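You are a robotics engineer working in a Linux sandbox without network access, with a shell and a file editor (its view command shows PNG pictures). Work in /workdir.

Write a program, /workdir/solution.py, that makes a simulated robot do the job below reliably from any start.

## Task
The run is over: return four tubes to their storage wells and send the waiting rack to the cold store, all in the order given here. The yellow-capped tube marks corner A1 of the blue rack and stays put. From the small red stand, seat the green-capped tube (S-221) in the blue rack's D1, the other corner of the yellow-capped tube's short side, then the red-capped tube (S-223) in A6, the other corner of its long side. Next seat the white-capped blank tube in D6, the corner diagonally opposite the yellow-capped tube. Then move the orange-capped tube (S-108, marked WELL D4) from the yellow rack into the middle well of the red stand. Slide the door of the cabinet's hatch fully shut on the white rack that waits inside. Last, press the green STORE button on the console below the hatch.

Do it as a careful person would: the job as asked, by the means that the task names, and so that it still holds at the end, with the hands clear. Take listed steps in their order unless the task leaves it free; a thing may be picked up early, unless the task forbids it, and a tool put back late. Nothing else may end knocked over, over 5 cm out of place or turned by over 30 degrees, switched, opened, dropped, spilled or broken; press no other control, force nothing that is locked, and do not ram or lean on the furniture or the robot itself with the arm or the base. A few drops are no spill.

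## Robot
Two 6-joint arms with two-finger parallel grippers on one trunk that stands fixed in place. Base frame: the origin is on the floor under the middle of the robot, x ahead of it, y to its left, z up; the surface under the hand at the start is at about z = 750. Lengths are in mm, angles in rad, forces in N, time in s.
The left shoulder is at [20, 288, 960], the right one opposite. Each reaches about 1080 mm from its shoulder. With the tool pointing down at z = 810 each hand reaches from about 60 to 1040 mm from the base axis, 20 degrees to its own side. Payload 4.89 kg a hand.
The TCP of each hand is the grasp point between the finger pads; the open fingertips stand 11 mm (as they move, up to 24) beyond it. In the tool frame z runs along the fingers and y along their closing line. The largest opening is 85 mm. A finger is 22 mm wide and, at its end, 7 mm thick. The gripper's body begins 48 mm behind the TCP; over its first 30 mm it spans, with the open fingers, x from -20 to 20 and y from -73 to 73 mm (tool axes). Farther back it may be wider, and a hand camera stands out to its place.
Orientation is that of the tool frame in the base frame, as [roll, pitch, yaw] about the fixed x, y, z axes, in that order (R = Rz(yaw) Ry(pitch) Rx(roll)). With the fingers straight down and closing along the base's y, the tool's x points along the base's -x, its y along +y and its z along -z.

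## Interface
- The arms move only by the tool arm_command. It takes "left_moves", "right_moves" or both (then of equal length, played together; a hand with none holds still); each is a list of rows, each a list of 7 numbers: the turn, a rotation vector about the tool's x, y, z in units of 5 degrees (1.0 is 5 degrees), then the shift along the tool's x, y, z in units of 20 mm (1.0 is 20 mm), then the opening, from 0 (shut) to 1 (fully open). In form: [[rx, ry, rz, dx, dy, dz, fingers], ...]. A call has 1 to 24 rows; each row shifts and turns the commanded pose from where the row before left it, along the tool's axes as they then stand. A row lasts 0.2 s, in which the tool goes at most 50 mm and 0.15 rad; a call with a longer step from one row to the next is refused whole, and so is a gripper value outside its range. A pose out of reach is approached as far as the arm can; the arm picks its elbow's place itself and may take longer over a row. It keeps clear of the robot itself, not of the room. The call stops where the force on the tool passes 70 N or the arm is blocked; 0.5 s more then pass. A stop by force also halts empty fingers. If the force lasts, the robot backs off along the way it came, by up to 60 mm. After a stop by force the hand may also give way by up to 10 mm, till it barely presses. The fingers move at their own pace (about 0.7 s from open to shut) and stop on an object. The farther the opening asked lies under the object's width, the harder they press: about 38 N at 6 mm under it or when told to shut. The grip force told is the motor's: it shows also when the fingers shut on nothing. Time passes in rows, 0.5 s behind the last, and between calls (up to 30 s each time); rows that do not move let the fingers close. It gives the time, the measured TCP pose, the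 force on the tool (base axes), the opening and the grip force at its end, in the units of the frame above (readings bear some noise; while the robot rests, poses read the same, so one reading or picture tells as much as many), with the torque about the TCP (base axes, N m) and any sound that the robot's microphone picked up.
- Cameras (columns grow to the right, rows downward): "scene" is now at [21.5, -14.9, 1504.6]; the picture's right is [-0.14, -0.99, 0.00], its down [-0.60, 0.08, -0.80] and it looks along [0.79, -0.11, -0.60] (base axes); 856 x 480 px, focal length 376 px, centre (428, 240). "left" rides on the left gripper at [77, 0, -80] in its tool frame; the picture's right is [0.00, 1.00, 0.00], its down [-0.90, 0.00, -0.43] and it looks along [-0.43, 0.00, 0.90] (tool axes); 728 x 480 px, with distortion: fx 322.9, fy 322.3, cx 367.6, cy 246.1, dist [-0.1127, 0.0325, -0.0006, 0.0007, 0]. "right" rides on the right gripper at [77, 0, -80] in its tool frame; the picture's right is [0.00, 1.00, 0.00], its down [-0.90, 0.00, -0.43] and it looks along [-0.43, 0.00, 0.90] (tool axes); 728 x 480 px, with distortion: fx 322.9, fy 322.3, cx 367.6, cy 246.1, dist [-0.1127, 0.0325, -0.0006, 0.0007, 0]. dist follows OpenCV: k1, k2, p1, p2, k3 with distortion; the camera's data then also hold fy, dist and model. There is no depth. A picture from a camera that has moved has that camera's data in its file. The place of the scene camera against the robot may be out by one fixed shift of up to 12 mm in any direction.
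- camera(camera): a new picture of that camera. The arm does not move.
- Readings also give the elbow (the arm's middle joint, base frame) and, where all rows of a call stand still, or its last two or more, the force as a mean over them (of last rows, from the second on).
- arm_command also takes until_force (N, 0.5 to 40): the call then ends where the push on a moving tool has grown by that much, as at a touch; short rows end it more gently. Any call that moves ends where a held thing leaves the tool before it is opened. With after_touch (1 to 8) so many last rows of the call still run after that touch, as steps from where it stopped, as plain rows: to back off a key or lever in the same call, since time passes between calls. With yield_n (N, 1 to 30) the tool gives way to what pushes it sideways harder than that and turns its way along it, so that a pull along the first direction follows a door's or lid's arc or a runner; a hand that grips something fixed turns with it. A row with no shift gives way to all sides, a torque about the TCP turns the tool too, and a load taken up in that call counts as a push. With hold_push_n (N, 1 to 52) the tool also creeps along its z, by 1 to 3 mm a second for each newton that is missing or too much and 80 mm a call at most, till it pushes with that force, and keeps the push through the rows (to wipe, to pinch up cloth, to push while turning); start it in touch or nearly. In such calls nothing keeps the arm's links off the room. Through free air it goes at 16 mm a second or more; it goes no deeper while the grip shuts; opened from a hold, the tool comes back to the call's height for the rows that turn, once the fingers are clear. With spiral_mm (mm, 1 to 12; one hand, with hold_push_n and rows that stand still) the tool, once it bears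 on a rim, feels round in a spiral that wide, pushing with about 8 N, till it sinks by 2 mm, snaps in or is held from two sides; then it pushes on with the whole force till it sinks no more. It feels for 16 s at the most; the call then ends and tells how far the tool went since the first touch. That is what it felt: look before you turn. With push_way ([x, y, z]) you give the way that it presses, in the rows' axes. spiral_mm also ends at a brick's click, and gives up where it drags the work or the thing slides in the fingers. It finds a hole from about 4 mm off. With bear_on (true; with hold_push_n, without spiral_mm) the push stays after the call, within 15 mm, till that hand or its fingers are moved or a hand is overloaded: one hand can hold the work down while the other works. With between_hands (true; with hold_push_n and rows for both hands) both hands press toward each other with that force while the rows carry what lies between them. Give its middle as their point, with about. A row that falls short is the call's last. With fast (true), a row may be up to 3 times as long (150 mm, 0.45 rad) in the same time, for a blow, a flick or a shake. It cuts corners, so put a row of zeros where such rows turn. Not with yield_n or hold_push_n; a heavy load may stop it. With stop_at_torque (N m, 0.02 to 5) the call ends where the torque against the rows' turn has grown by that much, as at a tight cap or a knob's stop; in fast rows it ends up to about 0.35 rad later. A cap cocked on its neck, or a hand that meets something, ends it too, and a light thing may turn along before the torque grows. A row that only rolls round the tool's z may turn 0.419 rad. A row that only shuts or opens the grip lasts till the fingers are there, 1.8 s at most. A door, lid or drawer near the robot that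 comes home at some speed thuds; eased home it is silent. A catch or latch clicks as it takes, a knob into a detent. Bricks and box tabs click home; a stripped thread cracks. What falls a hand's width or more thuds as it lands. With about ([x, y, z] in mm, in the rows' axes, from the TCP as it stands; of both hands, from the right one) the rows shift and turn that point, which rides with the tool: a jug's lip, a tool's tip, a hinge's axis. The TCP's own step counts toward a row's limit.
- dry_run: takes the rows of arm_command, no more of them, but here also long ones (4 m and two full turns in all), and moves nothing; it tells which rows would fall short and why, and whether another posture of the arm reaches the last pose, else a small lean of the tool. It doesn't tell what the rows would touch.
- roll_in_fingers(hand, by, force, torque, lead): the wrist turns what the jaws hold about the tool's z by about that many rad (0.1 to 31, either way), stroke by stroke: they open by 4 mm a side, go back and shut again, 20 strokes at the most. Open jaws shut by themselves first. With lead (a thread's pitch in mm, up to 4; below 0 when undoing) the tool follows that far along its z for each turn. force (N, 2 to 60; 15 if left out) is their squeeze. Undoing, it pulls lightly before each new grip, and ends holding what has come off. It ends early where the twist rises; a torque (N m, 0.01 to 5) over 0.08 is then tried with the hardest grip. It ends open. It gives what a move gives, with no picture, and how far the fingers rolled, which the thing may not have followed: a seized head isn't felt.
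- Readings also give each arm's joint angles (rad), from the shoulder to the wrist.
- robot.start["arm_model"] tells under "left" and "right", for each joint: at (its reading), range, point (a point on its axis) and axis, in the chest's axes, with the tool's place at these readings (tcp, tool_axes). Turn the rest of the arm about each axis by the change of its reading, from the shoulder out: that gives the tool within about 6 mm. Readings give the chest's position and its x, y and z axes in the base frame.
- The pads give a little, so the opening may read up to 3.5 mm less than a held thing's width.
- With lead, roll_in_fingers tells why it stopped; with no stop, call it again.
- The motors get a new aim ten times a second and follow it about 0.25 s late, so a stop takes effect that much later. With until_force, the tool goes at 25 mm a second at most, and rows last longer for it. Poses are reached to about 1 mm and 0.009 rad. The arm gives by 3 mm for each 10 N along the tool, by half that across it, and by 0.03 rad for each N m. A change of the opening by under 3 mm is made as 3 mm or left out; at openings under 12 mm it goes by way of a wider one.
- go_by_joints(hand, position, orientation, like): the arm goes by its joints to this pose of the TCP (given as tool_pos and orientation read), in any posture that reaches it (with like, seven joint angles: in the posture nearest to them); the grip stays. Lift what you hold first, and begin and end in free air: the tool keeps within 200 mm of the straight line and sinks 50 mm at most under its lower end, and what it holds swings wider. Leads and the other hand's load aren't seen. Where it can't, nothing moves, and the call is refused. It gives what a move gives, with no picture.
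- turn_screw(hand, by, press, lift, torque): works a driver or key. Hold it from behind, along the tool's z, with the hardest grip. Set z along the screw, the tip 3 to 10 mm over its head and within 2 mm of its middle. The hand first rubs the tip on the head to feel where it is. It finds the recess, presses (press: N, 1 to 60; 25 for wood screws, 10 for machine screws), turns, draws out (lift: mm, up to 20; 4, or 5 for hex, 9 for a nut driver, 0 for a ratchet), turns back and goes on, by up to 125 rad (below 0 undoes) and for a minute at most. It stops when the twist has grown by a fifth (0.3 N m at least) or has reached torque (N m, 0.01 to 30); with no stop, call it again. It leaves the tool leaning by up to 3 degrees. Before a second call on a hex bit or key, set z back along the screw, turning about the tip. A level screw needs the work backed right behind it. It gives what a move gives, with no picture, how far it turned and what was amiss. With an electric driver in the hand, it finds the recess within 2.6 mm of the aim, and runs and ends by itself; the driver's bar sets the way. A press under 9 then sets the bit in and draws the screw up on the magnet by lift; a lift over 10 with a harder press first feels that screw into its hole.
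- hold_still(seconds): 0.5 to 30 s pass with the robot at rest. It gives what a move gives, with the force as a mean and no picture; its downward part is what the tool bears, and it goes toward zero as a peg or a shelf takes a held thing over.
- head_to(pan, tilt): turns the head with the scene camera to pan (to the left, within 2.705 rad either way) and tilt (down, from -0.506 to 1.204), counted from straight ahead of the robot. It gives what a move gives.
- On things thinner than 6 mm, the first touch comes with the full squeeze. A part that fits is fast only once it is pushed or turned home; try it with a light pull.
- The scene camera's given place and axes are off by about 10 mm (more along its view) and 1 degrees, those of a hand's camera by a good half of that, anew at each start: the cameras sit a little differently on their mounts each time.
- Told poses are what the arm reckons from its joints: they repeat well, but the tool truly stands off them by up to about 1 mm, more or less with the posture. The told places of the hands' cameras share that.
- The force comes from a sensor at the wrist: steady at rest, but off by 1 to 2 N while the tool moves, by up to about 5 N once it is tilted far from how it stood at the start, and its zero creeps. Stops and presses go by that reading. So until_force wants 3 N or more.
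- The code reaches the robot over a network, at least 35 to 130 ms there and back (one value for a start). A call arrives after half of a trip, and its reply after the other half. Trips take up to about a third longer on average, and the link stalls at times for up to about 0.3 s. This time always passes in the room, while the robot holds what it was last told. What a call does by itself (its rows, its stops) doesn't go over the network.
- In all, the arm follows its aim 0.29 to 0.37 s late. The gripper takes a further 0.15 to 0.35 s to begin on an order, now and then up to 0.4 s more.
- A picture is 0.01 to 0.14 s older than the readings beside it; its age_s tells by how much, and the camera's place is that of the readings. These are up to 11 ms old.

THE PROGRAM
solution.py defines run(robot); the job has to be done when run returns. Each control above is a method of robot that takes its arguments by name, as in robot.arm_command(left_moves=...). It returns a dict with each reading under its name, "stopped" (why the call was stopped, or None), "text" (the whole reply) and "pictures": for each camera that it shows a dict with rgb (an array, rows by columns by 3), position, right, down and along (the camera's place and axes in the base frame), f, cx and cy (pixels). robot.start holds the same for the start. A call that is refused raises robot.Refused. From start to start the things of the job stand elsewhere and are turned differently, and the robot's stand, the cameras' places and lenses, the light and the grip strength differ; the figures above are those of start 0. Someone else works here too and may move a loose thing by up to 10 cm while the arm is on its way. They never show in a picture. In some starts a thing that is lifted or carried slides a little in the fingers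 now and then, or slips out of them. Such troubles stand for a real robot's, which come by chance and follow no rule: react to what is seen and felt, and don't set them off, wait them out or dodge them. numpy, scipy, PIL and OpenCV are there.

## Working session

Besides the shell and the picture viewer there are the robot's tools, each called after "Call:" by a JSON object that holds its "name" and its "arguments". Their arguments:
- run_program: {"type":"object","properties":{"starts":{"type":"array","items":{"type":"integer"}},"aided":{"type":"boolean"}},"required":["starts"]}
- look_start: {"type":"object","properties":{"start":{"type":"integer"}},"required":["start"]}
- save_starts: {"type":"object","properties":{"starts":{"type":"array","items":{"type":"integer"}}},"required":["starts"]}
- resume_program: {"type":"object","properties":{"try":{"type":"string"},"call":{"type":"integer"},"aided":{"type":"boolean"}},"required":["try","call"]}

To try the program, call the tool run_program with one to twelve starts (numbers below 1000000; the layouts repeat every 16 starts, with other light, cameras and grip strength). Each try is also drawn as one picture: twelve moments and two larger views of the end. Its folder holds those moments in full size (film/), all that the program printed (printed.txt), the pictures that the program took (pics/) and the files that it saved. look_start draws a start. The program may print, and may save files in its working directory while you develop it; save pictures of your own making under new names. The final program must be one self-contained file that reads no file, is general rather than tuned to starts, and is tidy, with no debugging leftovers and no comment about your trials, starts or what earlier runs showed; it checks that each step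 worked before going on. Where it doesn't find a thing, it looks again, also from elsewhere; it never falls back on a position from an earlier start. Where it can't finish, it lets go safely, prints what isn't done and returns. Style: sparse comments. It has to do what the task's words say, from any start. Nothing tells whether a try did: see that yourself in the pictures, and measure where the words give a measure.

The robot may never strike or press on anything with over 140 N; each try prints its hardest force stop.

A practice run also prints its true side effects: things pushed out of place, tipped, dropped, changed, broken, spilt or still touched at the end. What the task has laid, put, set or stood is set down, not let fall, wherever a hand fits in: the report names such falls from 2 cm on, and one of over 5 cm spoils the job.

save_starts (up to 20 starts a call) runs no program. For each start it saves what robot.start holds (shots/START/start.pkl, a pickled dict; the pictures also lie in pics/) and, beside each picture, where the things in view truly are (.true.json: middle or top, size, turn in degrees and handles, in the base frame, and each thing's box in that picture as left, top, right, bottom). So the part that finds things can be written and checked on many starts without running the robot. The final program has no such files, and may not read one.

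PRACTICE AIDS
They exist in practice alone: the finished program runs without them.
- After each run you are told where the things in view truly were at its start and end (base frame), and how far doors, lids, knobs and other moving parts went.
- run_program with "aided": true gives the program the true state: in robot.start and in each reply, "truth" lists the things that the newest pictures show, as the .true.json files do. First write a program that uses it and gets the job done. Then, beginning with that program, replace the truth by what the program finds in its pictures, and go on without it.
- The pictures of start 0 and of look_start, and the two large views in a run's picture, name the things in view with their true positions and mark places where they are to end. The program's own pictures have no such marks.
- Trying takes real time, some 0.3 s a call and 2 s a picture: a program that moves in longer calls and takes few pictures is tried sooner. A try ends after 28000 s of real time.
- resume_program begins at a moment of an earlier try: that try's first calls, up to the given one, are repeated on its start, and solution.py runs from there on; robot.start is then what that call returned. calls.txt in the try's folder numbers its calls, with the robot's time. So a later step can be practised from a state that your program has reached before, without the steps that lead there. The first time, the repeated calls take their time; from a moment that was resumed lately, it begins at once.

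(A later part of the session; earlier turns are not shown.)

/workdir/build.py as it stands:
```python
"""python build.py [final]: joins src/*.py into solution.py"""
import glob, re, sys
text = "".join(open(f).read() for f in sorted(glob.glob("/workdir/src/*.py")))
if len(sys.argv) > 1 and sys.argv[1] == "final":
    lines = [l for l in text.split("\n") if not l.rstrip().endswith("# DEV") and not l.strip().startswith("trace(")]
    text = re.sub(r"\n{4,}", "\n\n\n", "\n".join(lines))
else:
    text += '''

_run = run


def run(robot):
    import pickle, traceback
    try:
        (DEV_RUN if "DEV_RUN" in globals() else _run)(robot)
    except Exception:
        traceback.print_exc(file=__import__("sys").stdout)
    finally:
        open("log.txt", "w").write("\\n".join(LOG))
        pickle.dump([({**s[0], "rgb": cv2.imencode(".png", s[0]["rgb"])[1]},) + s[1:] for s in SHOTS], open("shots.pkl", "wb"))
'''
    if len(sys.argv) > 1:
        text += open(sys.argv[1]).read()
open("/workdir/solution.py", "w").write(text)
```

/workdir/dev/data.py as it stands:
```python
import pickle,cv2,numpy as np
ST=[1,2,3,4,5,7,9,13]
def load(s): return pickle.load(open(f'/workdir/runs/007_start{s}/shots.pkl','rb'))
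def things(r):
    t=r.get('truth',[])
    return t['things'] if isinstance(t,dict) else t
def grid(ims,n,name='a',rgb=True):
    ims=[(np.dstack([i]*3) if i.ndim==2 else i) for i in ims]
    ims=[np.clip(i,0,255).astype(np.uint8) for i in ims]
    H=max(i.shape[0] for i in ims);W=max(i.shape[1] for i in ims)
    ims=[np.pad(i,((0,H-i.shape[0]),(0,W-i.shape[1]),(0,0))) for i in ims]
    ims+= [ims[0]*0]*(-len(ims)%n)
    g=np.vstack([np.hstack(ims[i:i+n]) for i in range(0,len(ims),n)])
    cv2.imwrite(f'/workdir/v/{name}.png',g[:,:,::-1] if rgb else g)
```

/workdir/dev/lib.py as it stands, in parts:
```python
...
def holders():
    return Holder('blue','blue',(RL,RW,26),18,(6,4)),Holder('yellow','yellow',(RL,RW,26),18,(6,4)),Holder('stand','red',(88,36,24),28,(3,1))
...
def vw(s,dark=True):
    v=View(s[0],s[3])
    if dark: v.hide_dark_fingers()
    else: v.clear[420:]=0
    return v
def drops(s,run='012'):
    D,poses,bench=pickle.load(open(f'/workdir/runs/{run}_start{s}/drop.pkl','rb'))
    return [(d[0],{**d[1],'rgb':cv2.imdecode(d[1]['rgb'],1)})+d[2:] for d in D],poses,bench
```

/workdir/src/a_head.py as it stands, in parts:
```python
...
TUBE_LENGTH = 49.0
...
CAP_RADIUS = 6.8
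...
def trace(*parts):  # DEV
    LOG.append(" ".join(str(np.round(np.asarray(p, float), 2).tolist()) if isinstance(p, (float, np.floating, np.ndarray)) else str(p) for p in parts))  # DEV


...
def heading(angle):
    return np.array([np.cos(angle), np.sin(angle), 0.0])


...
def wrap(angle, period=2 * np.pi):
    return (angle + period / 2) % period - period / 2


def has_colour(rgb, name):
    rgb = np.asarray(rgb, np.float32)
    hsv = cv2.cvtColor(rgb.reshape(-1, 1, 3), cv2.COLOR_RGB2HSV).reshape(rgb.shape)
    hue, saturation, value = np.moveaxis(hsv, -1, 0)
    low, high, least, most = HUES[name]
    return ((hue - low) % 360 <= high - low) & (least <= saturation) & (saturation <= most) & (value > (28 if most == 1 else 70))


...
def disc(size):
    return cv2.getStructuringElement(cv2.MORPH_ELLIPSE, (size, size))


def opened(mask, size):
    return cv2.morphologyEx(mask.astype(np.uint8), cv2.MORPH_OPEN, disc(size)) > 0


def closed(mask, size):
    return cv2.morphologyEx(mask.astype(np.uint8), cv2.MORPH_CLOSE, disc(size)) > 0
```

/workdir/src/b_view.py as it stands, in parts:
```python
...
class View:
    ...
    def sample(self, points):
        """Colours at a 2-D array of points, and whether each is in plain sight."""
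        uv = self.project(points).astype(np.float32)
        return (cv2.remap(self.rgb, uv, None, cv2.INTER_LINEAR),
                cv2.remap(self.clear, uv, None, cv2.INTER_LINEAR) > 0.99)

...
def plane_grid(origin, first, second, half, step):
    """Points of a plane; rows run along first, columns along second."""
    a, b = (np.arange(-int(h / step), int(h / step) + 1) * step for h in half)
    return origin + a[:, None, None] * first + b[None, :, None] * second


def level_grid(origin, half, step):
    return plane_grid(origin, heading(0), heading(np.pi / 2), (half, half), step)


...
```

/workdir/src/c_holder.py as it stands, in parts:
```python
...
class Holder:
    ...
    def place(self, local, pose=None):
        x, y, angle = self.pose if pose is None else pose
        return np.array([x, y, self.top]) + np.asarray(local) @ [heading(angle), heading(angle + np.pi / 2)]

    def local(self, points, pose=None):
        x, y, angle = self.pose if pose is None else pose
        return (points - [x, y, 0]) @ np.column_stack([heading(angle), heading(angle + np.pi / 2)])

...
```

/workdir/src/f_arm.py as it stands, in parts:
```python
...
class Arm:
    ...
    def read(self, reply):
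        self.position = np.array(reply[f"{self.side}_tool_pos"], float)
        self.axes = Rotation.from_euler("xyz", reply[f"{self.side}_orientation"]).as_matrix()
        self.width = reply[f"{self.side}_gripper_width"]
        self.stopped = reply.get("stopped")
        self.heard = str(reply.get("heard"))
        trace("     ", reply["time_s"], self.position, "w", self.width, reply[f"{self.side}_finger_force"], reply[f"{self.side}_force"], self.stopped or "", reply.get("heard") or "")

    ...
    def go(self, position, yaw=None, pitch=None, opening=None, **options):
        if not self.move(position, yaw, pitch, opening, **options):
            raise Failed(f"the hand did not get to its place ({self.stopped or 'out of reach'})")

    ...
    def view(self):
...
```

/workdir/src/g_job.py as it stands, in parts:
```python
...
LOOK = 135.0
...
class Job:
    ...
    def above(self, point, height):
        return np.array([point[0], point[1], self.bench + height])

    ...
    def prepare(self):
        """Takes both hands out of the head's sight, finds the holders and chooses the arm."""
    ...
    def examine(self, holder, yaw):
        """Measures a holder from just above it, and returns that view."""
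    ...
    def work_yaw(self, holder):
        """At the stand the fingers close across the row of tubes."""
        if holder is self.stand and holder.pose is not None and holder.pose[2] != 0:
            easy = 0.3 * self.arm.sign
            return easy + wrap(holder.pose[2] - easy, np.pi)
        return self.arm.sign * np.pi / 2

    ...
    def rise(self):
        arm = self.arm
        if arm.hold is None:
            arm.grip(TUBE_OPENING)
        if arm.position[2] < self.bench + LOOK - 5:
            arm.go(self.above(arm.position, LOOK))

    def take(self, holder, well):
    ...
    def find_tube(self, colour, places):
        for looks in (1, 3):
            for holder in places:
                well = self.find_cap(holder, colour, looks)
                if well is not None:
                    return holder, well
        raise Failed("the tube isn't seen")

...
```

View /workdir/v/a.png

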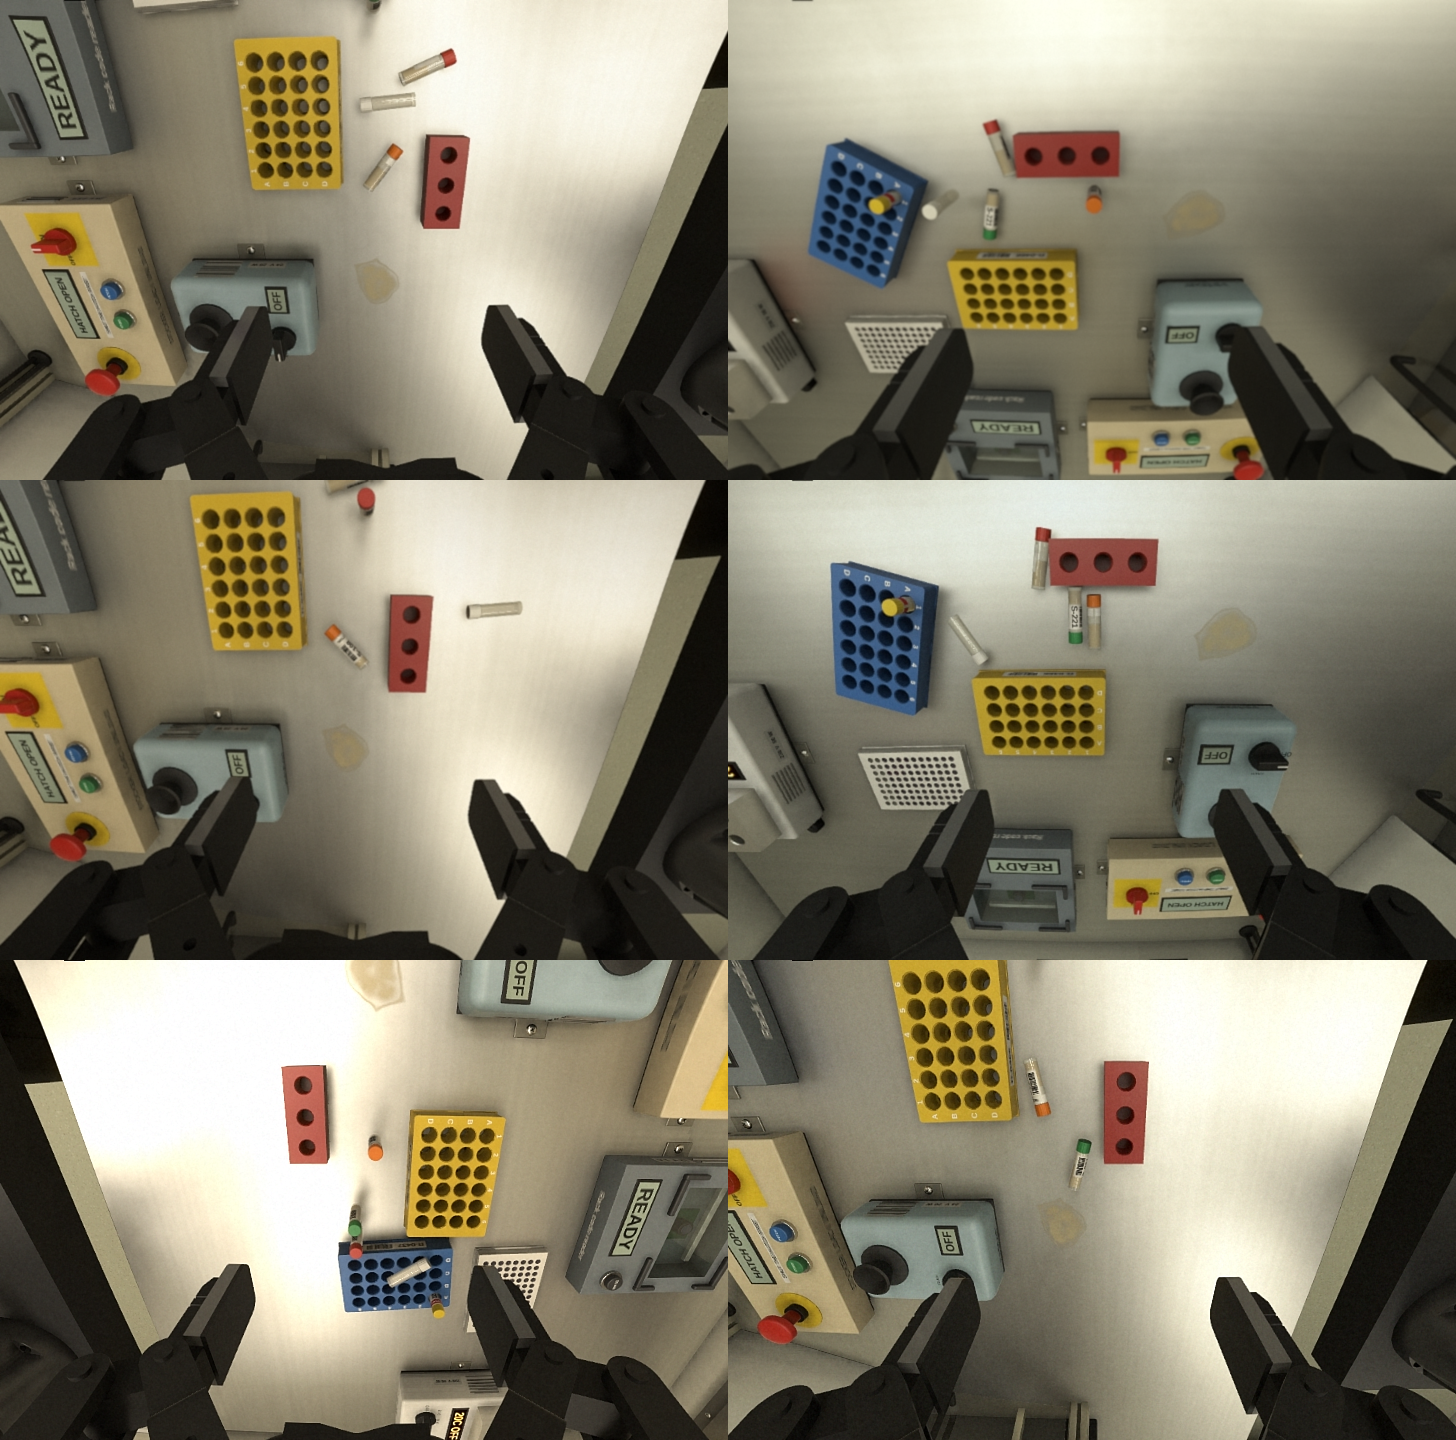

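```bash
cd /workdir && cat > dev/t9.py <<'E'
import sys,time; sys.path.insert(0,'/workdir/dev')
from lib import *
exec(open('/workdir/dev/loose.py').read())
def truths(D):
    # loose tubes: (centre, cap)
    T={}
    for d in D[7:]:
        for t in things({'truth':d[5]}):
            T[(t['name'],tuple(t.get('centre',t.get('top'))))]=t
    caps=[np.array(k[1]) for k in T if k[0]=='tube cap']
    out=[]
    for k in T:
        if k[0] in('sample tube','blank tube'):
            c=np.array(k[1]); cap=min(caps,key=lambda p:abs(np.linalg.norm(p-c)-22)); out.append((k[0],c,cap))
    return out
if __name__=='__main__':
  for s in (1,2,3,4,7,9):
    D,poses,bench=drops(s); H=holders()
    for h,p in zip(H,poses): h.pose=p; h.bench=bench
    TT=truths(D)
    for i,col in enumerate(('green','red','white','orange')):
        vs=[vw((d[1],d[2],d[3],d[4])) for d in D[2*i:2*i+2]]
        t0=time.time()
        r=find_loose(vs,D[2*i][2],col,H,110,dbg=True)
        sc,cap,ang,up=r
        name,c,tc=min(TT,key=lambda t:np.linalg.norm(t[2]-cap))
        ta=np.degrees(np.arctan2(*(tc-c)[1::-1]))
        # other place, no such tube
        print(s,col,'%.2f'%sc,'up' if up else 'ly',name,'err',cap-tc,'ang %.0f'%wrap(np.degrees(ang)-ta,360) if not up else '','true up' if tc[2]-c[2]>10 else '', '%.1fs'%(time.time()-t0))
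        if i>0 or 1:
            other=[c2 for c2 in ('green','red','white','orange')[i+1:]]
            print('      absent:',[(c2,round(find_loose(vs,D[2*i][2],c2,H,110,dbg=True)[0],2)) for c2 in other])
E
cat > dev/loose.py <<'E'
def tube_scores(view, grid, colour, length):
    """On a 1 mm grid: how well each point fits the cap of a tube that runs on along the rows for this length."""
    rgb, clear = view.sample(grid)
    level = np.log(rgb + 25)

    def edges(axis, window):
        step = cv2.blur(np.roll(level, 1, axis) - np.roll(level, -1, axis), window)
        return np.tanh(np.linalg.norm(step, axis=2) / 0.15)

    def at(values, along, across=0):
        return np.roll(values, (-along, -across), (0, 1))

    sides, ends = cv2.dilate(edges(1, (1, 7)), np.ones((1, 2)), anchor=(0, 0)), edges(0, (7, 1))
    stations = range(0, length - 10, 7)
    outline = [np.mean([at(sides, along, across) for along in stations], 0) for across in (-7, 6)]
    outline += [at(ends, -6), at(ends, length - 6)]
    beyond = np.mean([at(sides, along, across) for along in (-13, length + 1) for across in (-7, 6)], 0)
    cap = cv2.blur(has_colour(rgb, colour).astype(np.float32), (9, 7))
    plain = 1 - cv2.blur(np.minimum(sides, ends), (5, 5))
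    score = cap * plain * (0.5 * np.mean(outline, 0) + 0.5 * np.min(outline, 0) - 0.3 * beyond)
    return np.where(cv2.erode(clear.astype(np.uint8), disc(15)) > 0, score, np.nan)


def find_loose(views, near, colour, holders, reach, dbg=False):
    bench = holders[0].bench
    best = (-1,)
    for height, length, raised in ((CAP_RADIUS, 49, False), (CAP_RADIUS + 26, 49, True), (TUBE_LENGTH, 13, False)):
        for angle in np.radians(np.arange(0, 360 if length > 20 else 90, 6)):
            grid = plane_grid(np.array([*near[:2], bench + height]), -heading(angle), heading(angle + np.pi / 2), (reach + 50, reach + 10), 1.0)
            score = np.nan_to_num(np.mean([tube_scores(view, grid, colour, length) for view in views], 0))
            over = np.any([(np.abs(h.local(grid)) < h.half + (8 if raised else 0)).all(2) for h in holders], 0)
            score *= (over == raised) & (np.linalg.norm((grid - near)[..., :2], axis=2) < reach)
            index = np.unravel_index(score.argmax(), score.shape)
            if score[index] > best[0]:
                best = (score[index], grid[index], angle, length < 20)
    return best
E
nproc; time python dev/t9.py
```

```text
2
1 green 0.82 up sample tube err [ 0.89 -1.48  4.42]  true up 3.8s
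      absent: [('red', np.float32(0.24)), ('white', np.float32(0.45)), ('orange', np.float32(0.02))]
1 red 0.52 ly sample tube err [ 3.6  -9.43 -0.78] ang -0  4.2s
      absent: [('white', np.float32(0.48)), ('orange', np.float32(0.05))]
1 white 0.57 ly blank tube err [-36.74  -5.87  -0.78] ang 178  4.8s
      absent: [('orange', np.float32(0.05))]
1 orange 0.49 ly sample tube err [-0.69 -0.14 -0.78] ang -0  4.3s
      absent: []
2 green 0.44 ly sample tube err [-0.32  0.02  0.58] ang 1  4.4s
      absent: [('red', np.float32(0.43)), ('white', np.float32(0.57)), ('orange', np.float32(0.2))]
2 red 0.58 ly sample tube err [-26.43   8.02 -10.42] ang 72 true up 4.2s
      absent: [('white', np.float32(0.66)), ('orange', np.float32(0.18))]
2 white 0.59 up blank tube err [-1.21 -1.58  5.78]  true up 3.9s
      absent: [('orange', np.float32(0.01))]
2 orange 0.77 up sample tube err [-1.66 -1.41  5.78]  true up 4.1s
      absent: []
3 green 0.44 ly sample tube err [-0.12 -0.75 -0.88] ang -87  4.0s
      absent: [('red', np.float32(0.31)), ('white', np.float32(0.54)), ('orange', np.float32(0.05))]
3 red 0.82 up sample tube err [-0.72 -2.27  4.32]  true up 3.8s
      absent: [('white', np.float32(0.5)), ('orange', np.float32(0.0))]
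3 white 0.80 ly blank tube err [-2.03  0.46 -0.88] ang 7  3.6s
      absent: [('orange', np.float32(0.44))]
3 orange 0.46 ly sample tube err [-2.27 -2.56 -0.88] ang -3  3.6s
      absent: []
4 green 0.59 ly sample tube err [2.1  0.93 1.46] ang 6  3.6s
      absent: [('red', np.float32(0.52)), ('white', np.float32(0.68)), ('orange', np.float32(0.45))]
4 red 0.52 ly sample tube err [ 0.1  -1.73  1.46] ang 16  3.5s
      absent: [('white', np.float32(0.66)), ('orange', np.float32(0.2))]
4 white 0.66 ly sample tube err [38.28 -7.01  1.46] ang 178  3.5s
      absent: [('orange', np.float32(0.03))]
4 orange 0.50 ly sample tube err [ 0.9  -0.16  1.46] ang -21  3.5s
      absent: []
7 green 0.85 up sample tube err [ 0.11 -1.03  4.51]  true up 3.5s
      absent: [('red', np.float32(0.37)), ('white', np.float32(0.46)), ('orange', np.float32(0.01))]
7 red 0.80 up sample tube err [ 0.15 -0.13  4.51]  true up 3.4s
      absent: [('white', np.float32(0.51)), ('orange', np.float32(0.04))]
7 white 0.70 ly blank tube err [-29.35 -22.64   0.31] ang -180  3.7s
      absent: [('orange', np.float32(0.06))]
7 orange 0.80 up sample tube err [ 0.21 -1.31  4.51]  true up 3.8s
      absent: []
9 green 0.49 ly sample tube err [ 2.02  4.02 -0.2 ] ang 1  3.8s
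      absent: [('red', np.float32(0.54)), ('white', np.float32(0.43)), ('orange', np.float32(0.46))]
9 red 0.81 up sample tube err [-0.01 -0.15  5.  ]  true up 3.6s
      absent: [('white', np.float32(0.47)), ('orange', np.float32(0.04))]
9 white 0.70 ly blank tube err [ 91.96  20.44 -26.2 ] ang -137  3.6s
      absent: [('orange', np.float32(0.04))]
9 orange 0.47 ly sample tube err [ 0.74 -1.74 -0.2 ] ang 2  4.0s
      absent: []
real	3m53.876s
user	3m48.853s
sys	0m0.656s
```

```bash
cd /workdir && python - <<'E'
import pickle
s=pickle.load(open('shots/1/start.pkl','rb'))
for j in s['arm_model']['left']['joints'] if 'joints' in s['arm_model']['left'] else s['arm_model']['left'].items(): print(j)
E
cat > dev/d1.py <<'E'


def DEV_RUN(robot):
    import pickle
    rng = np.random.default_rng(int(abs(robot.start["left_tool_pos"][0]) * 10) + 1)
    job = Job(robot)
    job.prepare()
    arm = job.arm
    data = []

    def shot(name):
        r = robot.camera(camera=arm.side)
        p = r["pictures"][arm.side]
        data.append((name, {**p, "rgb": cv2.imencode(".png", p["rgb"])[1]}, arm.position, arm.axes, arm.mount, r.get("truth")))

    def survey(name):
        for yaw in arm.sign * np.array([np.pi / 2, 0, -np.pi / 2]):
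            arm.go(job.above(job.middle, 290) - 60 * heading(yaw), yaw, 0.0, 1.0)
            shot(name)

    survey("ref")
    job.examine(job.stand, job.work_yaw(job.stand))
    job.examine(job.yellow, job.work_yaw(job.yellow))
    wells = []
    for colour, source, target in (("white", job.stand, job.blue), ("green", job.stand, job.blue), ("red", job.stand, job.blue), ("orange", job.yellow, job.stand)):
        job.rise()
        holder, well = job.find_tube(colour, [source])
        job.take(holder, well)
        wells.append(holder.place(holder.wells[well]))
        end = job.above(target.centre, LOOK) + 40 * heading(job.work_yaw(target))
        start = arm.position.copy()
        share = rng.uniform(0.1, 0.9)
        arm.go(start + share * (end - start))
        arm.hold = None
        arm.go(arm.aim + 0.1 * (end - start), opening=0.3, step=4)
        trace("dropped", colour, arm.position)
        survey(colour)
    pickle.dump((data, [h.pose for h in job.holders], (job.bench, job.middle, wells)), open("drop.pkl", "wb"))
E
python build.py dev/d1.py
```

```text
('at', [-0.05096, -0.2056, 0.0, 1.02817, 0.81978, 1.57149, -0.05096])
('range', [[-2.96706, 2.96706], [-1.65806, 1.95477], [0.0, 0.0], [0.03491, 2.86234], [-1.15192, 4.76475], [-2.96706, 2.96706], [-3.05433, 3.05433]])
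('point', [[60.0, 420.0, 0.0], [67.0, 282.2, 0.0], [67.0, 282.2, 0.0], [-26.3, 408.6, 416.1], [260.7, 423.2, 682.7], [267.1, 296.4, 682.7], [366.7, 301.5, 582.5]])
('axis', [[0.0, 0.0, -1.0], [-0.0509, 0.9987, 0.0], [0.0, 0.0, 0.0], [-0.0509, 0.9987, 0.0], [0.0509, -0.9987, 0.0], [0.9987, 0.0509, -0.0028], [0.0028, -0.0005, 1.0]])
('slides', [False, False, False, False, False, False, False])
('tcp', [366.3, 301.6, 440.4])
('tool_axes', [[-1.0, 0.0, 0.0028], [0.0, 1.0, 0.0005], [-0.0028, 0.0005, -1.0]])
```

Call:
{"name": "run_program", "arguments": {"starts": [1,2,5,7,9,13], "aided": true}}

```text
start 1: the program ran to its end; ended at 164 s after 104 calls; force stops 0; side effects: none; picture: runs/013_start1/film.png
truly, at the start (base frame, mm): sample tube middle [470.0, 218.0, 775.0], turned -90.0 degrees; blue rack well d-one top [534.0, 9.0, 753.0], turned -99.0 degrees; sample tube middle [470.0, 162.0, 775.0], turned -90.0 degrees; blue rack well a-six top [572.0, -89.0, 753.0], turned -99.0 degrees; blank tube middle [470.0, 190.0, 775.0], turned -90.0 degrees; blue rack well d-six top [519.0, -80.0, 753.0], turned -99.0 degrees; sample tube middle [583.0, 175.0, 775.0], turned -90.0 degrees; small tube stand centre well top [470.0, 190.0, 753.0], turned -90.0 degrees; hatch sliding door middle [1067.0, -21.0, 1283.0], slid to 142.0 (shut 0.0, open 232.0); store button middle [818.0, 335.0, 799.0], slid to -0.0 (shut 0.0, open 3.0); clear guard door middle [650.0, 611.0, 1416.0], turned to 0.0 degrees (shut 0.0, open 60.0)
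truly, at the end (base frame, mm): sample tube middle [527.0, 157.0, 757.0], turned -104.0 degrees; blue rack well d-one top [534.0, 9.0, 753.0], turned -99.0 degrees; sample tube middle [491.0, 125.0, 772.0], turned -90.0 degrees; blue rack well a-six top [572.0, -89.0, 753.0], turned -99.0 degrees; blank tube middle [545.0, 21.0, 798.0], turned -92.0 degrees; blue rack well d-six top [519.0, -80.0, 753.0], turned -99.0 degrees; sample tube middle [504.0, 215.0, 772.0], turned -90.0 degrees; small tube stand centre well top [470.0, 190.0, 753.0], turned -90.0 degrees; hatch sliding door middle [1067.0, -21.0, 1283.0], slid to 142.0 (shut 0.0, open 232.0); store button middle [818.0, 335.0, 799.0], slid to -0.0 (shut 0.0, open 3.0); expired sample tube middle [587.0, 0.0, 775.0], turned -87.0 degrees; tube cap middle [491.0, 125.0, 794.0], turned -90.0 degrees; tube cap middle [504.0, 215.0, 794.0], turned -90.0 degrees; tube cap middle [545.0, 21.0, 820.0], turned -92.0 degrees; tube cap middle [506.0, 163.0, 757.0], turned -104.0 degrees; small tube stand middle [470.0, 190.0, 762.0], turned -90.0 degrees
truly, parts that move: hatch sliding door slides from 0 (shut) to 232 (open) mm: 142 at the start, 142 to 142 on the way, 142 at the end; store button slides from 0 (shut) to 3 (open) mm: -0 at the start, -0 to -0 on the way, -0 at the end; clear guard door turns from 0 (shut) to 60 (open) degrees: 0 at the start, 0 to 0 on the way, 0 at the end; warmer temperature dial turns from 0 (shut) to 180 (open) degrees: 0 at the start, 0 to 0 on the way, 0 at the end; warmer start button slides from 0 (shut) to 3 (open) mm: -0 at the start, -0 to -0 on the way, -0 at the end; vortexer mode dial turns from 0 (shut) to 90 (open) degrees: 0 at the start, 0 to 0 on the way, 0 at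 the end

start 2: the program ran to its end; ended at 117 s after 73 calls; force stops 0; side effects: tube b1/cap is still touched; picture: runs/013_start2/film.png
truly, at the start (base frame, mm): sample tube middle [470.0, 218.0, 775.0], turned -90.0 degrees; blue rack well d-one top [475.0, -16.0, 753.0], turned -31.0 degrees; sample tube middle [470.0, 162.0, 775.0], turned -90.0 degrees; blue rack well a-six top [579.0, -16.0, 753.0], turned -31.0 degrees; blank tube middle [470.0, 190.0, 775.0], turned -90.0 degrees; blue rack well d-six top [552.0, -62.0, 753.0], turned -31.0 degrees; sample tube middle [583.0, 175.0, 775.0], turned -90.0 degrees; small tube stand centre well top [470.0, 190.0, 753.0], turned -90.0 degrees; hatch sliding door middle [1067.0, -21.0, 1283.0], slid to 142.0 (shut 0.0, open 232.0); store button middle [818.0, 335.0, 799.0], slid to -0.0 (shut 0.0, open 3.0); expired sample tube middle [502.0, 30.0, 775.0], turned -19.0 degrees; clear guard door middle [650.0, 611.0, 1416.0], turned to 0.0 degrees (shut 0.0, open 60.0)
truly, at the end (base frame, mm): sample tube middle [480.0, 172.0, 796.0], turned -89.0 degrees; blue rack well d-one top [475.0, -16.0, 753.0], turned -31.0 degrees; sample tube middle [470.0, 162.0, 775.0], turned -90.0 degrees; blue rack well a-six top [579.0, -16.0, 753.0], turned -31.0 degrees; blank tube middle [494.0, 116.0, 757.0], turned -88.0 degrees; blue rack well d-six top [552.0, -62.0, 753.0], turned -31.0 degrees; sample tube middle [583.0, 175.0, 775.0], turned -90.0 degrees; small tube stand centre well top [470.0, 190.0, 753.0], turned -90.0 degrees; hatch sliding door middle [1067.0, -21.0, 1283.0], slid to 142.0 (shut 0.0, open 232.0); store button middle [818.0, 335.0, 799.0], slid to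 -0.0 (shut 0.0, open 3.0); expired sample tube middle [502.0, 30.0, 775.0], turned -19.0 degrees; tube cap middle [478.0, 166.0, 818.0], turned -90.0 degrees; tube cap middle [470.0, 162.0, 797.0], turned -90.0 degrees; small tube stand middle [470.0, 190.0, 762.0], turned -90.0 degrees; tube cap middle [472.0, 116.0, 757.0], turned -88.0 degrees; tube cap middle [583.0, 175.0, 797.0], turned -90.0 degrees
truly, parts that move: hatch sliding door slides from 0 (shut) to 232 (open) mm: 142 at the start, 142 to 142 on the way, 142 at the end; store button slides from 0 (shut) to 3 (open) mm: -0 at the start, -0 to -0 on the way, -0 at the end; clear guard door turns from 0 (shut) to 60 (open) degrees: 0 at the start, 0 to 0 on the way, 0 at the end; warmer temperature dial turns from 0 (shut) to 180 (open) degrees: 0 at the start, 0 to 0 on the way, 0 at the end; vortexer mode dial turns from 0 (shut) to 90 (open) degrees: 0 at the start, 0 to 0 on the way, 0 at the end
Traceback (most recent call last):
  File "solution.py", line 997, in run
    (DEV_RUN if "DEV_RUN" in globals() else _run)(robot)
    ~~~~~~~~~~~~~~~~~~~~~~~~~~~~~~~~~~~~~~~~~~~~~^^^^^^^
  File "solution.py", line 1030, in DEV_RUN
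    job.take(holder, well)
    ~~~~~~~~^^^^^^^^^^^^^^
  File "solution.py", line 786, in take
    arm.go(self.above(holder.place(holder.wells[well]), HOVER), self.work_yaw(holder), 0.0, TUBE_OPENING)
    ~~~~~~^^^^^^^^^^^^^^^^^^^^^^^^^^^^^^^^^^^^^^^^^^^^^^^^^^^^^^^^^^^^^^^^^^^^^^^^^^^^^^^^^^^^^^^^^^^^^^^
  File "solution.py", line 610, in go
    raise Failed(f"the hand did not get to its place ({self.stopped or 'out of reach'})")
<run_path>.Failed: the hand did not get to its place (out of reach)

start 5: the program ran to its end; ended at 155 s after 100 calls; force stops 0; side effects: none; picture: runs/013_start5/film.png
truly, at the start (base frame, mm): sample tube middle [470.0, 218.0, 775.0], turned -90.0 degrees; blue rack well d-one top [483.0, 39.0, 753.0], turned -107.0 degrees; sample tube middle [470.0, 162.0, 775.0], turned -90.0 degrees; blue rack well a-six top [507.0, -63.0, 753.0], turned -107.0 degrees; blank tube middle [470.0, 190.0, 775.0], turned -90.0 degrees; blue rack well d-six top [456.0, -47.0, 753.0], turned -107.0 degrees; small tube stand centre well top [470.0, 190.0, 753.0], turned -90.0 degrees; hatch sliding door middle [1067.0, -21.0, 1283.0], slid to 142.0 (shut 0.0, open 232.0); store button middle [818.0, 335.0, 799.0], slid to -0.0 (shut 0.0, open 3.0); expired sample tube middle [534.0, 23.0, 775.0], turned -95.0 degrees; clear guard door middle [651.0, 611.0, 1416.0], turned to 0.0 degrees (shut 0.0, open 60.0)
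truly, at the end (base frame, mm): sample tube middle [482.0, 127.0, 772.0], turned -90.0 degrees; blue rack well d-one top [483.0, 39.0, 753.0], turned -107.0 degrees; sample tube middle [490.0, 52.0, 798.0], turned -89.0 degrees; blue rack well a-six top [507.0, -63.0, 753.0], turned -107.0 degrees; blank tube middle [484.0, 93.0, 772.0], turned -89.0 degrees; blue rack well d-six top [456.0, -47.0, 753.0], turned -107.0 degrees; sample tube middle [551.0, 189.0, 772.0], turned -90.0 degrees; small tube stand centre well top [470.0, 190.0, 753.0], turned -90.0 degrees; hatch sliding door middle [1067.0, -21.0, 1283.0], slid to 142.0 (shut 0.0, open 232.0); store button middle [818.0, 335.0, 799.0], slid to -0.0 (shut 0.0, open 3.0); expired sample tube middle [534.0, 23.0, 775.0], turned -95.0 degrees; tube cap middle [490.0, 52.0, 820.0], turned -89.0 degrees; tube cap middle [551.0, 189.0, 794.0], turned -90.0 degrees; tube cap middle [482.0, 127.0, 794.0], turned -90.0 degrees; tube cap middle [484.0, 93.0, 794.0], turned -89.0 degrees; tube cap middle [534.0, 23.0, 797.0], turned -95.0 degrees
truly, parts that move: hatch sliding door slides from 0 (shut) to 232 (open) mm: 142 at the start, 142 to 142 on the way, 142 at the end; store button slides from 0 (shut) to 3 (open) mm: -0 at the start, -0 to -0 on the way, -0 at the end; clear guard door turns from 0 (shut) to 60 (open) degrees: 0 at the start, 0 to 0 on the way, 0 at the end; warmer temperature dial turns from 0 (shut) to 180 (open) degrees: 0 at the start, 0 to 0 on the way, 0 at the end; warmer start button slides from 0 (shut) to 3 (open) mm: -0 at the start, -0 to -0 on the way, -0 at the end; vortexer mode dial turns from 0 (shut) to 90 (open) degrees: 0 at the start, 0 to 0 on the way, 0 at the end

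start 7: the program ran to its end; ended at 166 s after 100 calls; force stops 0; side effects: none; picture: runs/013_start7/film.png
truly, at the start (base frame, mm): blue rack well d-one top [603.0, -264.0, 753.0], turned -176.0 degrees; sample tube middle [470.0, -138.0, 775.0], turned -90.0 degrees; blue rack well a-six top [517.0, -324.0, 753.0], turned -176.0 degrees; blue rack well d-six top [513.0, -271.0, 753.0], turned -176.0 degrees; small tube stand centre well top [470.0, -110.0, 753.0], turned -90.0 degrees; hatch sliding door middle [1067.0, -321.0, 1283.0], slid to 142.0 (shut 0.0, open 232.0); store button middle [818.0, 35.0, 799.0], slid to -0.0 (shut 0.0, open 3.0); expired sample tube middle [607.0, -318.0, 775.0], turned -164.0 degrees; clear guard door middle [650.0, 311.0, 1416.0], turned to 0.0 degrees (shut 0.0, open 60.0)
truly, at the end (base frame, mm): sample tube middle [559.0, -242.0, 757.0], turned -88.0 degrees; blue rack well d-one top [603.0, -264.0, 753.0], turned -176.0 degrees; sample tube middle [563.0, -288.0, 783.0], turned -102.0 degrees; blue rack well a-six top [517.0, -324.0, 753.0], turned -176.0 degrees; blank tube middle [486.0, -227.0, 757.0], turned -40.0 degrees; blue rack well d-six top [513.0, -271.0, 753.0], turned -176.0 degrees; sample tube middle [538.0, -135.0, 772.0], turned -89.0 degrees; small tube stand centre well top [470.0, -110.0, 753.0], turned -90.0 degrees; hatch sliding door middle [1067.0, -321.0, 1283.0], slid to 142.0 (shut 0.0, open 232.0); store button middle [818.0, 35.0, 799.0], slid to -0.0 (shut 0.0, open 3.0); expired sample tube middle [607.0, -318.0, 775.0], turned -164.0 degrees; tube cap middle [607.0, -318.0, 797.0], turned -164.0 degrees; tube cap middle [585.0, -292.0, 783.0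], turned -102.0 degrees; tube cap middle [538.0, -135.0, 794.0], turned -89.0 degrees; tube rack middle [560.0, -294.0, 763.0], turned -176.0 degrees; tube cap middle [581.0, -242.0, 757.0], turned -88.0 degrees
truly, parts that move: hatch sliding door slides from 0 (shut) to 232 (open) mm: 142 at the start, 142 to 142 on the way, 142 at the end; store button slides from 0 (shut) to 3 (open) mm: -0 at the start, -0 to -0 on the way, -0 at the end; clear guard door turns from 0 (shut) to 60 (open) degrees: 0 at the start, 0 to 0 on the way, 0 at the end; warmer temperature dial turns from 0 (shut) to 180 (open) degrees: 0 at the start, 0 to 0 on the way, 0 at the end; warmer start button slides from 0 (shut) to 3 (open) mm: -0 at the start, -0 to -0 on the way, -0 at the end; vortexer mode dial turns from 0 (shut) to 90 (open) degrees: 0 at the start, 0 to 0 on the way, 0 at the end

start 9: the program ran to its end; ended at 159 s after 100 calls; force stops 0; side effects: none; picture: runs/013_start9/film.png
truly, at the start (base frame, mm): sample tube middle [470.0, 218.0, 775.0], turned -90.0 degrees; blue rack well d-one top [558.0, -79.0, 753.0], turned 53.0 degrees; blue rack well a-six top [570.0, 25.0, 753.0], turned 53.0 degrees; blank tube middle [470.0, 190.0, 775.0], turned -90.0 degrees; blue rack well d-six top [613.0, -8.0, 753.0], turned 53.0 degrees; small tube stand centre well top [470.0, 190.0, 753.0], turned -90.0 degrees; hatch sliding door middle [1067.0, -21.0, 1283.0], slid to 142.0 (shut 0.0, open 232.0); store button middle [818.0, 335.0, 799.0], slid to -0.0 (shut 0.0, open 3.0); expired sample tube middle [515.0, -46.0, 775.0], turned 65.0 degrees; clear guard door middle [651.0, 611.0, 1416.0], turned to 0.0 degrees (shut 0.0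, open 60.0)
truly, at the end (base frame, mm): sample tube middle [550.0, 174.0, 777.0], turned -91.0 degrees; blue rack well d-one top [558.0, -79.0, 753.0], turned 53.0 degrees; sample tube middle [545.0, 119.0, 757.0], turned -29.0 degrees; blue rack well a-six top [570.0, 25.0, 753.0], turned 53.0 degrees; blank tube middle [521.0, 57.0, 757.0], turned -107.0 degrees; blue rack well d-six top [613.0, -8.0, 753.0], turned 53.0 degrees; sample tube middle [500.0, 215.0, 772.0], turned -90.0 degrees; small tube stand centre well top [470.0, 190.0, 753.0], turned -90.0 degrees; hatch sliding door middle [1067.0, -21.0, 1283.0], slid to 142.0 (shut 0.0, open 232.0); store button middle [818.0, 335.0, 799.0], slid to -0.0 (shut 0.0, open 3.0); expired sample tube middle [515.0, -46.0, 775.0], turned 65.0 degrees; tube cap middle [500.0, 215.0, 794.0], turned -90.0 degrees; tube cap middle [554.0, 139.0, 757.0], turned -29.0 degrees; tube rack middle [610.0, 130.0, 763.0], turned -90.0 degrees; small tube stand middle [470.0, 190.0, 762.0], turned -90.0 degrees; tube cap middle [500.0, 64.0, 757.0], turned -107.0 degrees
truly, parts that move: hatch sliding door slides from 0 (shut) to 232 (open) mm: 142 at the start, 142 to 142 on the way, 142 at the end; store button slides from 0 (shut) to 3 (open) mm: -0 at the start, -0 to -0 on the way, -0 at the end; clear guard door turns from 0 (shut) to 60 (open) degrees: 0 at the start, 0 to 0 on the way, 0 at the end; warmer temperature dial turns from 0 (shut) to 180 (open) degrees: 0 at the start, 0 to 0 on the way, 0 at the end; warmer start button slides from 0 (shut) to 3 (open) mm: -0 at the start, -0 to -0 on the way, -0 at the end; scan button slides from 0 (shut) to 3 (open) mm: -0 at the start, -0 to -0 on the way,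 -0 at the end; vortexer mode dial turns from 0 (shut) to 90 (open) degrees: 0 at the start, 0 to 0 on the way, 0 at the end; vortexer cup slides from 0 (shut) to 3 (open) mm: -0 at the start, -0 to -0 on the way, -0 at the end

start 13: the program ran to its end; ended at 158 s after 100 calls; force stops 0; side effects: none; picture: runs/013_start13/film.png
truly, at the start (base frame, mm): sample tube middle [470.0, 218.0, 775.0], turned -90.0 degrees; blue rack well d-one top [450.0, -23.0, 753.0], turned -27.0 degrees; sample tube middle [470.0, 162.0, 775.0], turned -90.0 degrees; blue rack well a-six top [554.0, -15.0, 753.0], turned -27.0 degrees; blank tube middle [470.0, 190.0, 775.0], turned -90.0 degrees; blue rack well d-six top [530.0, -64.0, 753.0], turned -27.0 degrees; small tube stand centre well top [470.0, 190.0, 753.0], turned -90.0 degrees; hatch sliding door middle [1067.0, -21.0, 1283.0], slid to 142.0 (shut 0.0, open 232.0); store button middle [818.0, 335.0, 799.0], slid to -0.0 (shut 0.0, open 3.0); expired sample tube middle [474.0, 25.0, 775.0], turned -15.0 degrees
truly, at the end (base frame, mm): sample tube middle [492.0, 81.0, 772.0], turned -90.0 degrees; blue rack well d-one top [450.0, -23.0, 753.0], turned -27.0 degrees; sample tube middle [466.0, 108.0, 757.0], turned -33.0 degrees; blue rack well a-six top [554.0, -15.0, 753.0], turned -27.0 degrees; blank tube middle [499.0, 111.0, 757.0], turned -80.0 degrees; blue rack well d-six top [530.0, -64.0, 753.0], turned -27.0 degrees; sample tube middle [543.0, 194.0, 772.0], turned -90.0 degrees; small tube stand centre well top [470.0, 190.0, 753.0], turned -90.0 degrees; hatch sliding door middle [1067.0, -21.0, 1283.0], slid to 142.0 (shut 0.0, open 232.0); store button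 middle [818.0, 335.0, 799.0], slid to -0.0 (shut 0.0, open 3.0); expired sample tube middle [474.0, 25.0, 775.0], turned -15.0 degrees; tube cap middle [543.0, 194.0, 794.0], turned -90.0 degrees; tube cap middle [492.0, 81.0, 794.0], turned -90.0 degrees; tube cap middle [474.0, 25.0, 797.0], turned -15.0 degrees; tube cap middle [521.0, 115.0, 757.0], turned -80.0 degrees; small tube stand middle [470.0, 190.0, 762.0], turned -90.0 degrees
truly, parts that move: hatch sliding door slides from 0 (shut) to 232 (open) mm: 142 at the start, 142 to 142 on the way, 142 at the end; store button slides from 0 (shut) to 3 (open) mm: -0 at the start, -0 to -0 on the way, -0 at the end; warmer temperature dial turns from 0 (shut) to 180 (open) degrees: 0 at the start, 0 to 0 on the way, 0 at the end; warmer start button slides from 0 (shut) to 3 (open) mm: -0 at the start, -0 to -0 on the way, -0 at the end; vortexer mode dial turns from 0 (shut) to 90 (open) degrees: 0 at the start, 0 to 0 on the way, 0 at the end
```

```bash
cd /workdir; cat > dev/loose.py <<'E'
def changes(before, after, grid):
    """Which points of a grid look different in two views from one place."""
    (old, was_clear), (new, clear) = before.sample(grid), after.sample(grid)
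    clear &= was_clear
    old = old * np.median(new[clear] / (old[clear] + 1e-3), 0)
    excess = np.maximum(new - cv2.dilate(old, disc(3)), cv2.erode(old, disc(3)) - new).max(2)
    return closed(opened(excess > 3 + 3 * np.median(np.abs(new - old)[clear]), 2), 7) & clear
E
cat > /tmp/a.py <<'E'
import sys; sys.path.insert(0,'/workdir/dev')
from lib import *
exec(open('/workdir/dev/loose.py').read())
ims=[]
for s in (1,5,7,9,13):
    D,poses,(bench,middle,wells)=drops(s,'013')
    V=[vw((d[1],d[2],d[3],d[4])) for d in D]
    g=level_grid(np.array([*middle[:2],756.5]),220,1.0)[60:-60]
    ims.append(V[4].sample(g)[0])
    for i in (0,1):
        ims.append(255.*np.dstack([changes(V[3*i+k],V[3*i+3+k],g) for k in range(3)]))
grid(ims,3)
E
python /tmp/a.py
```

```text
(no output)
```

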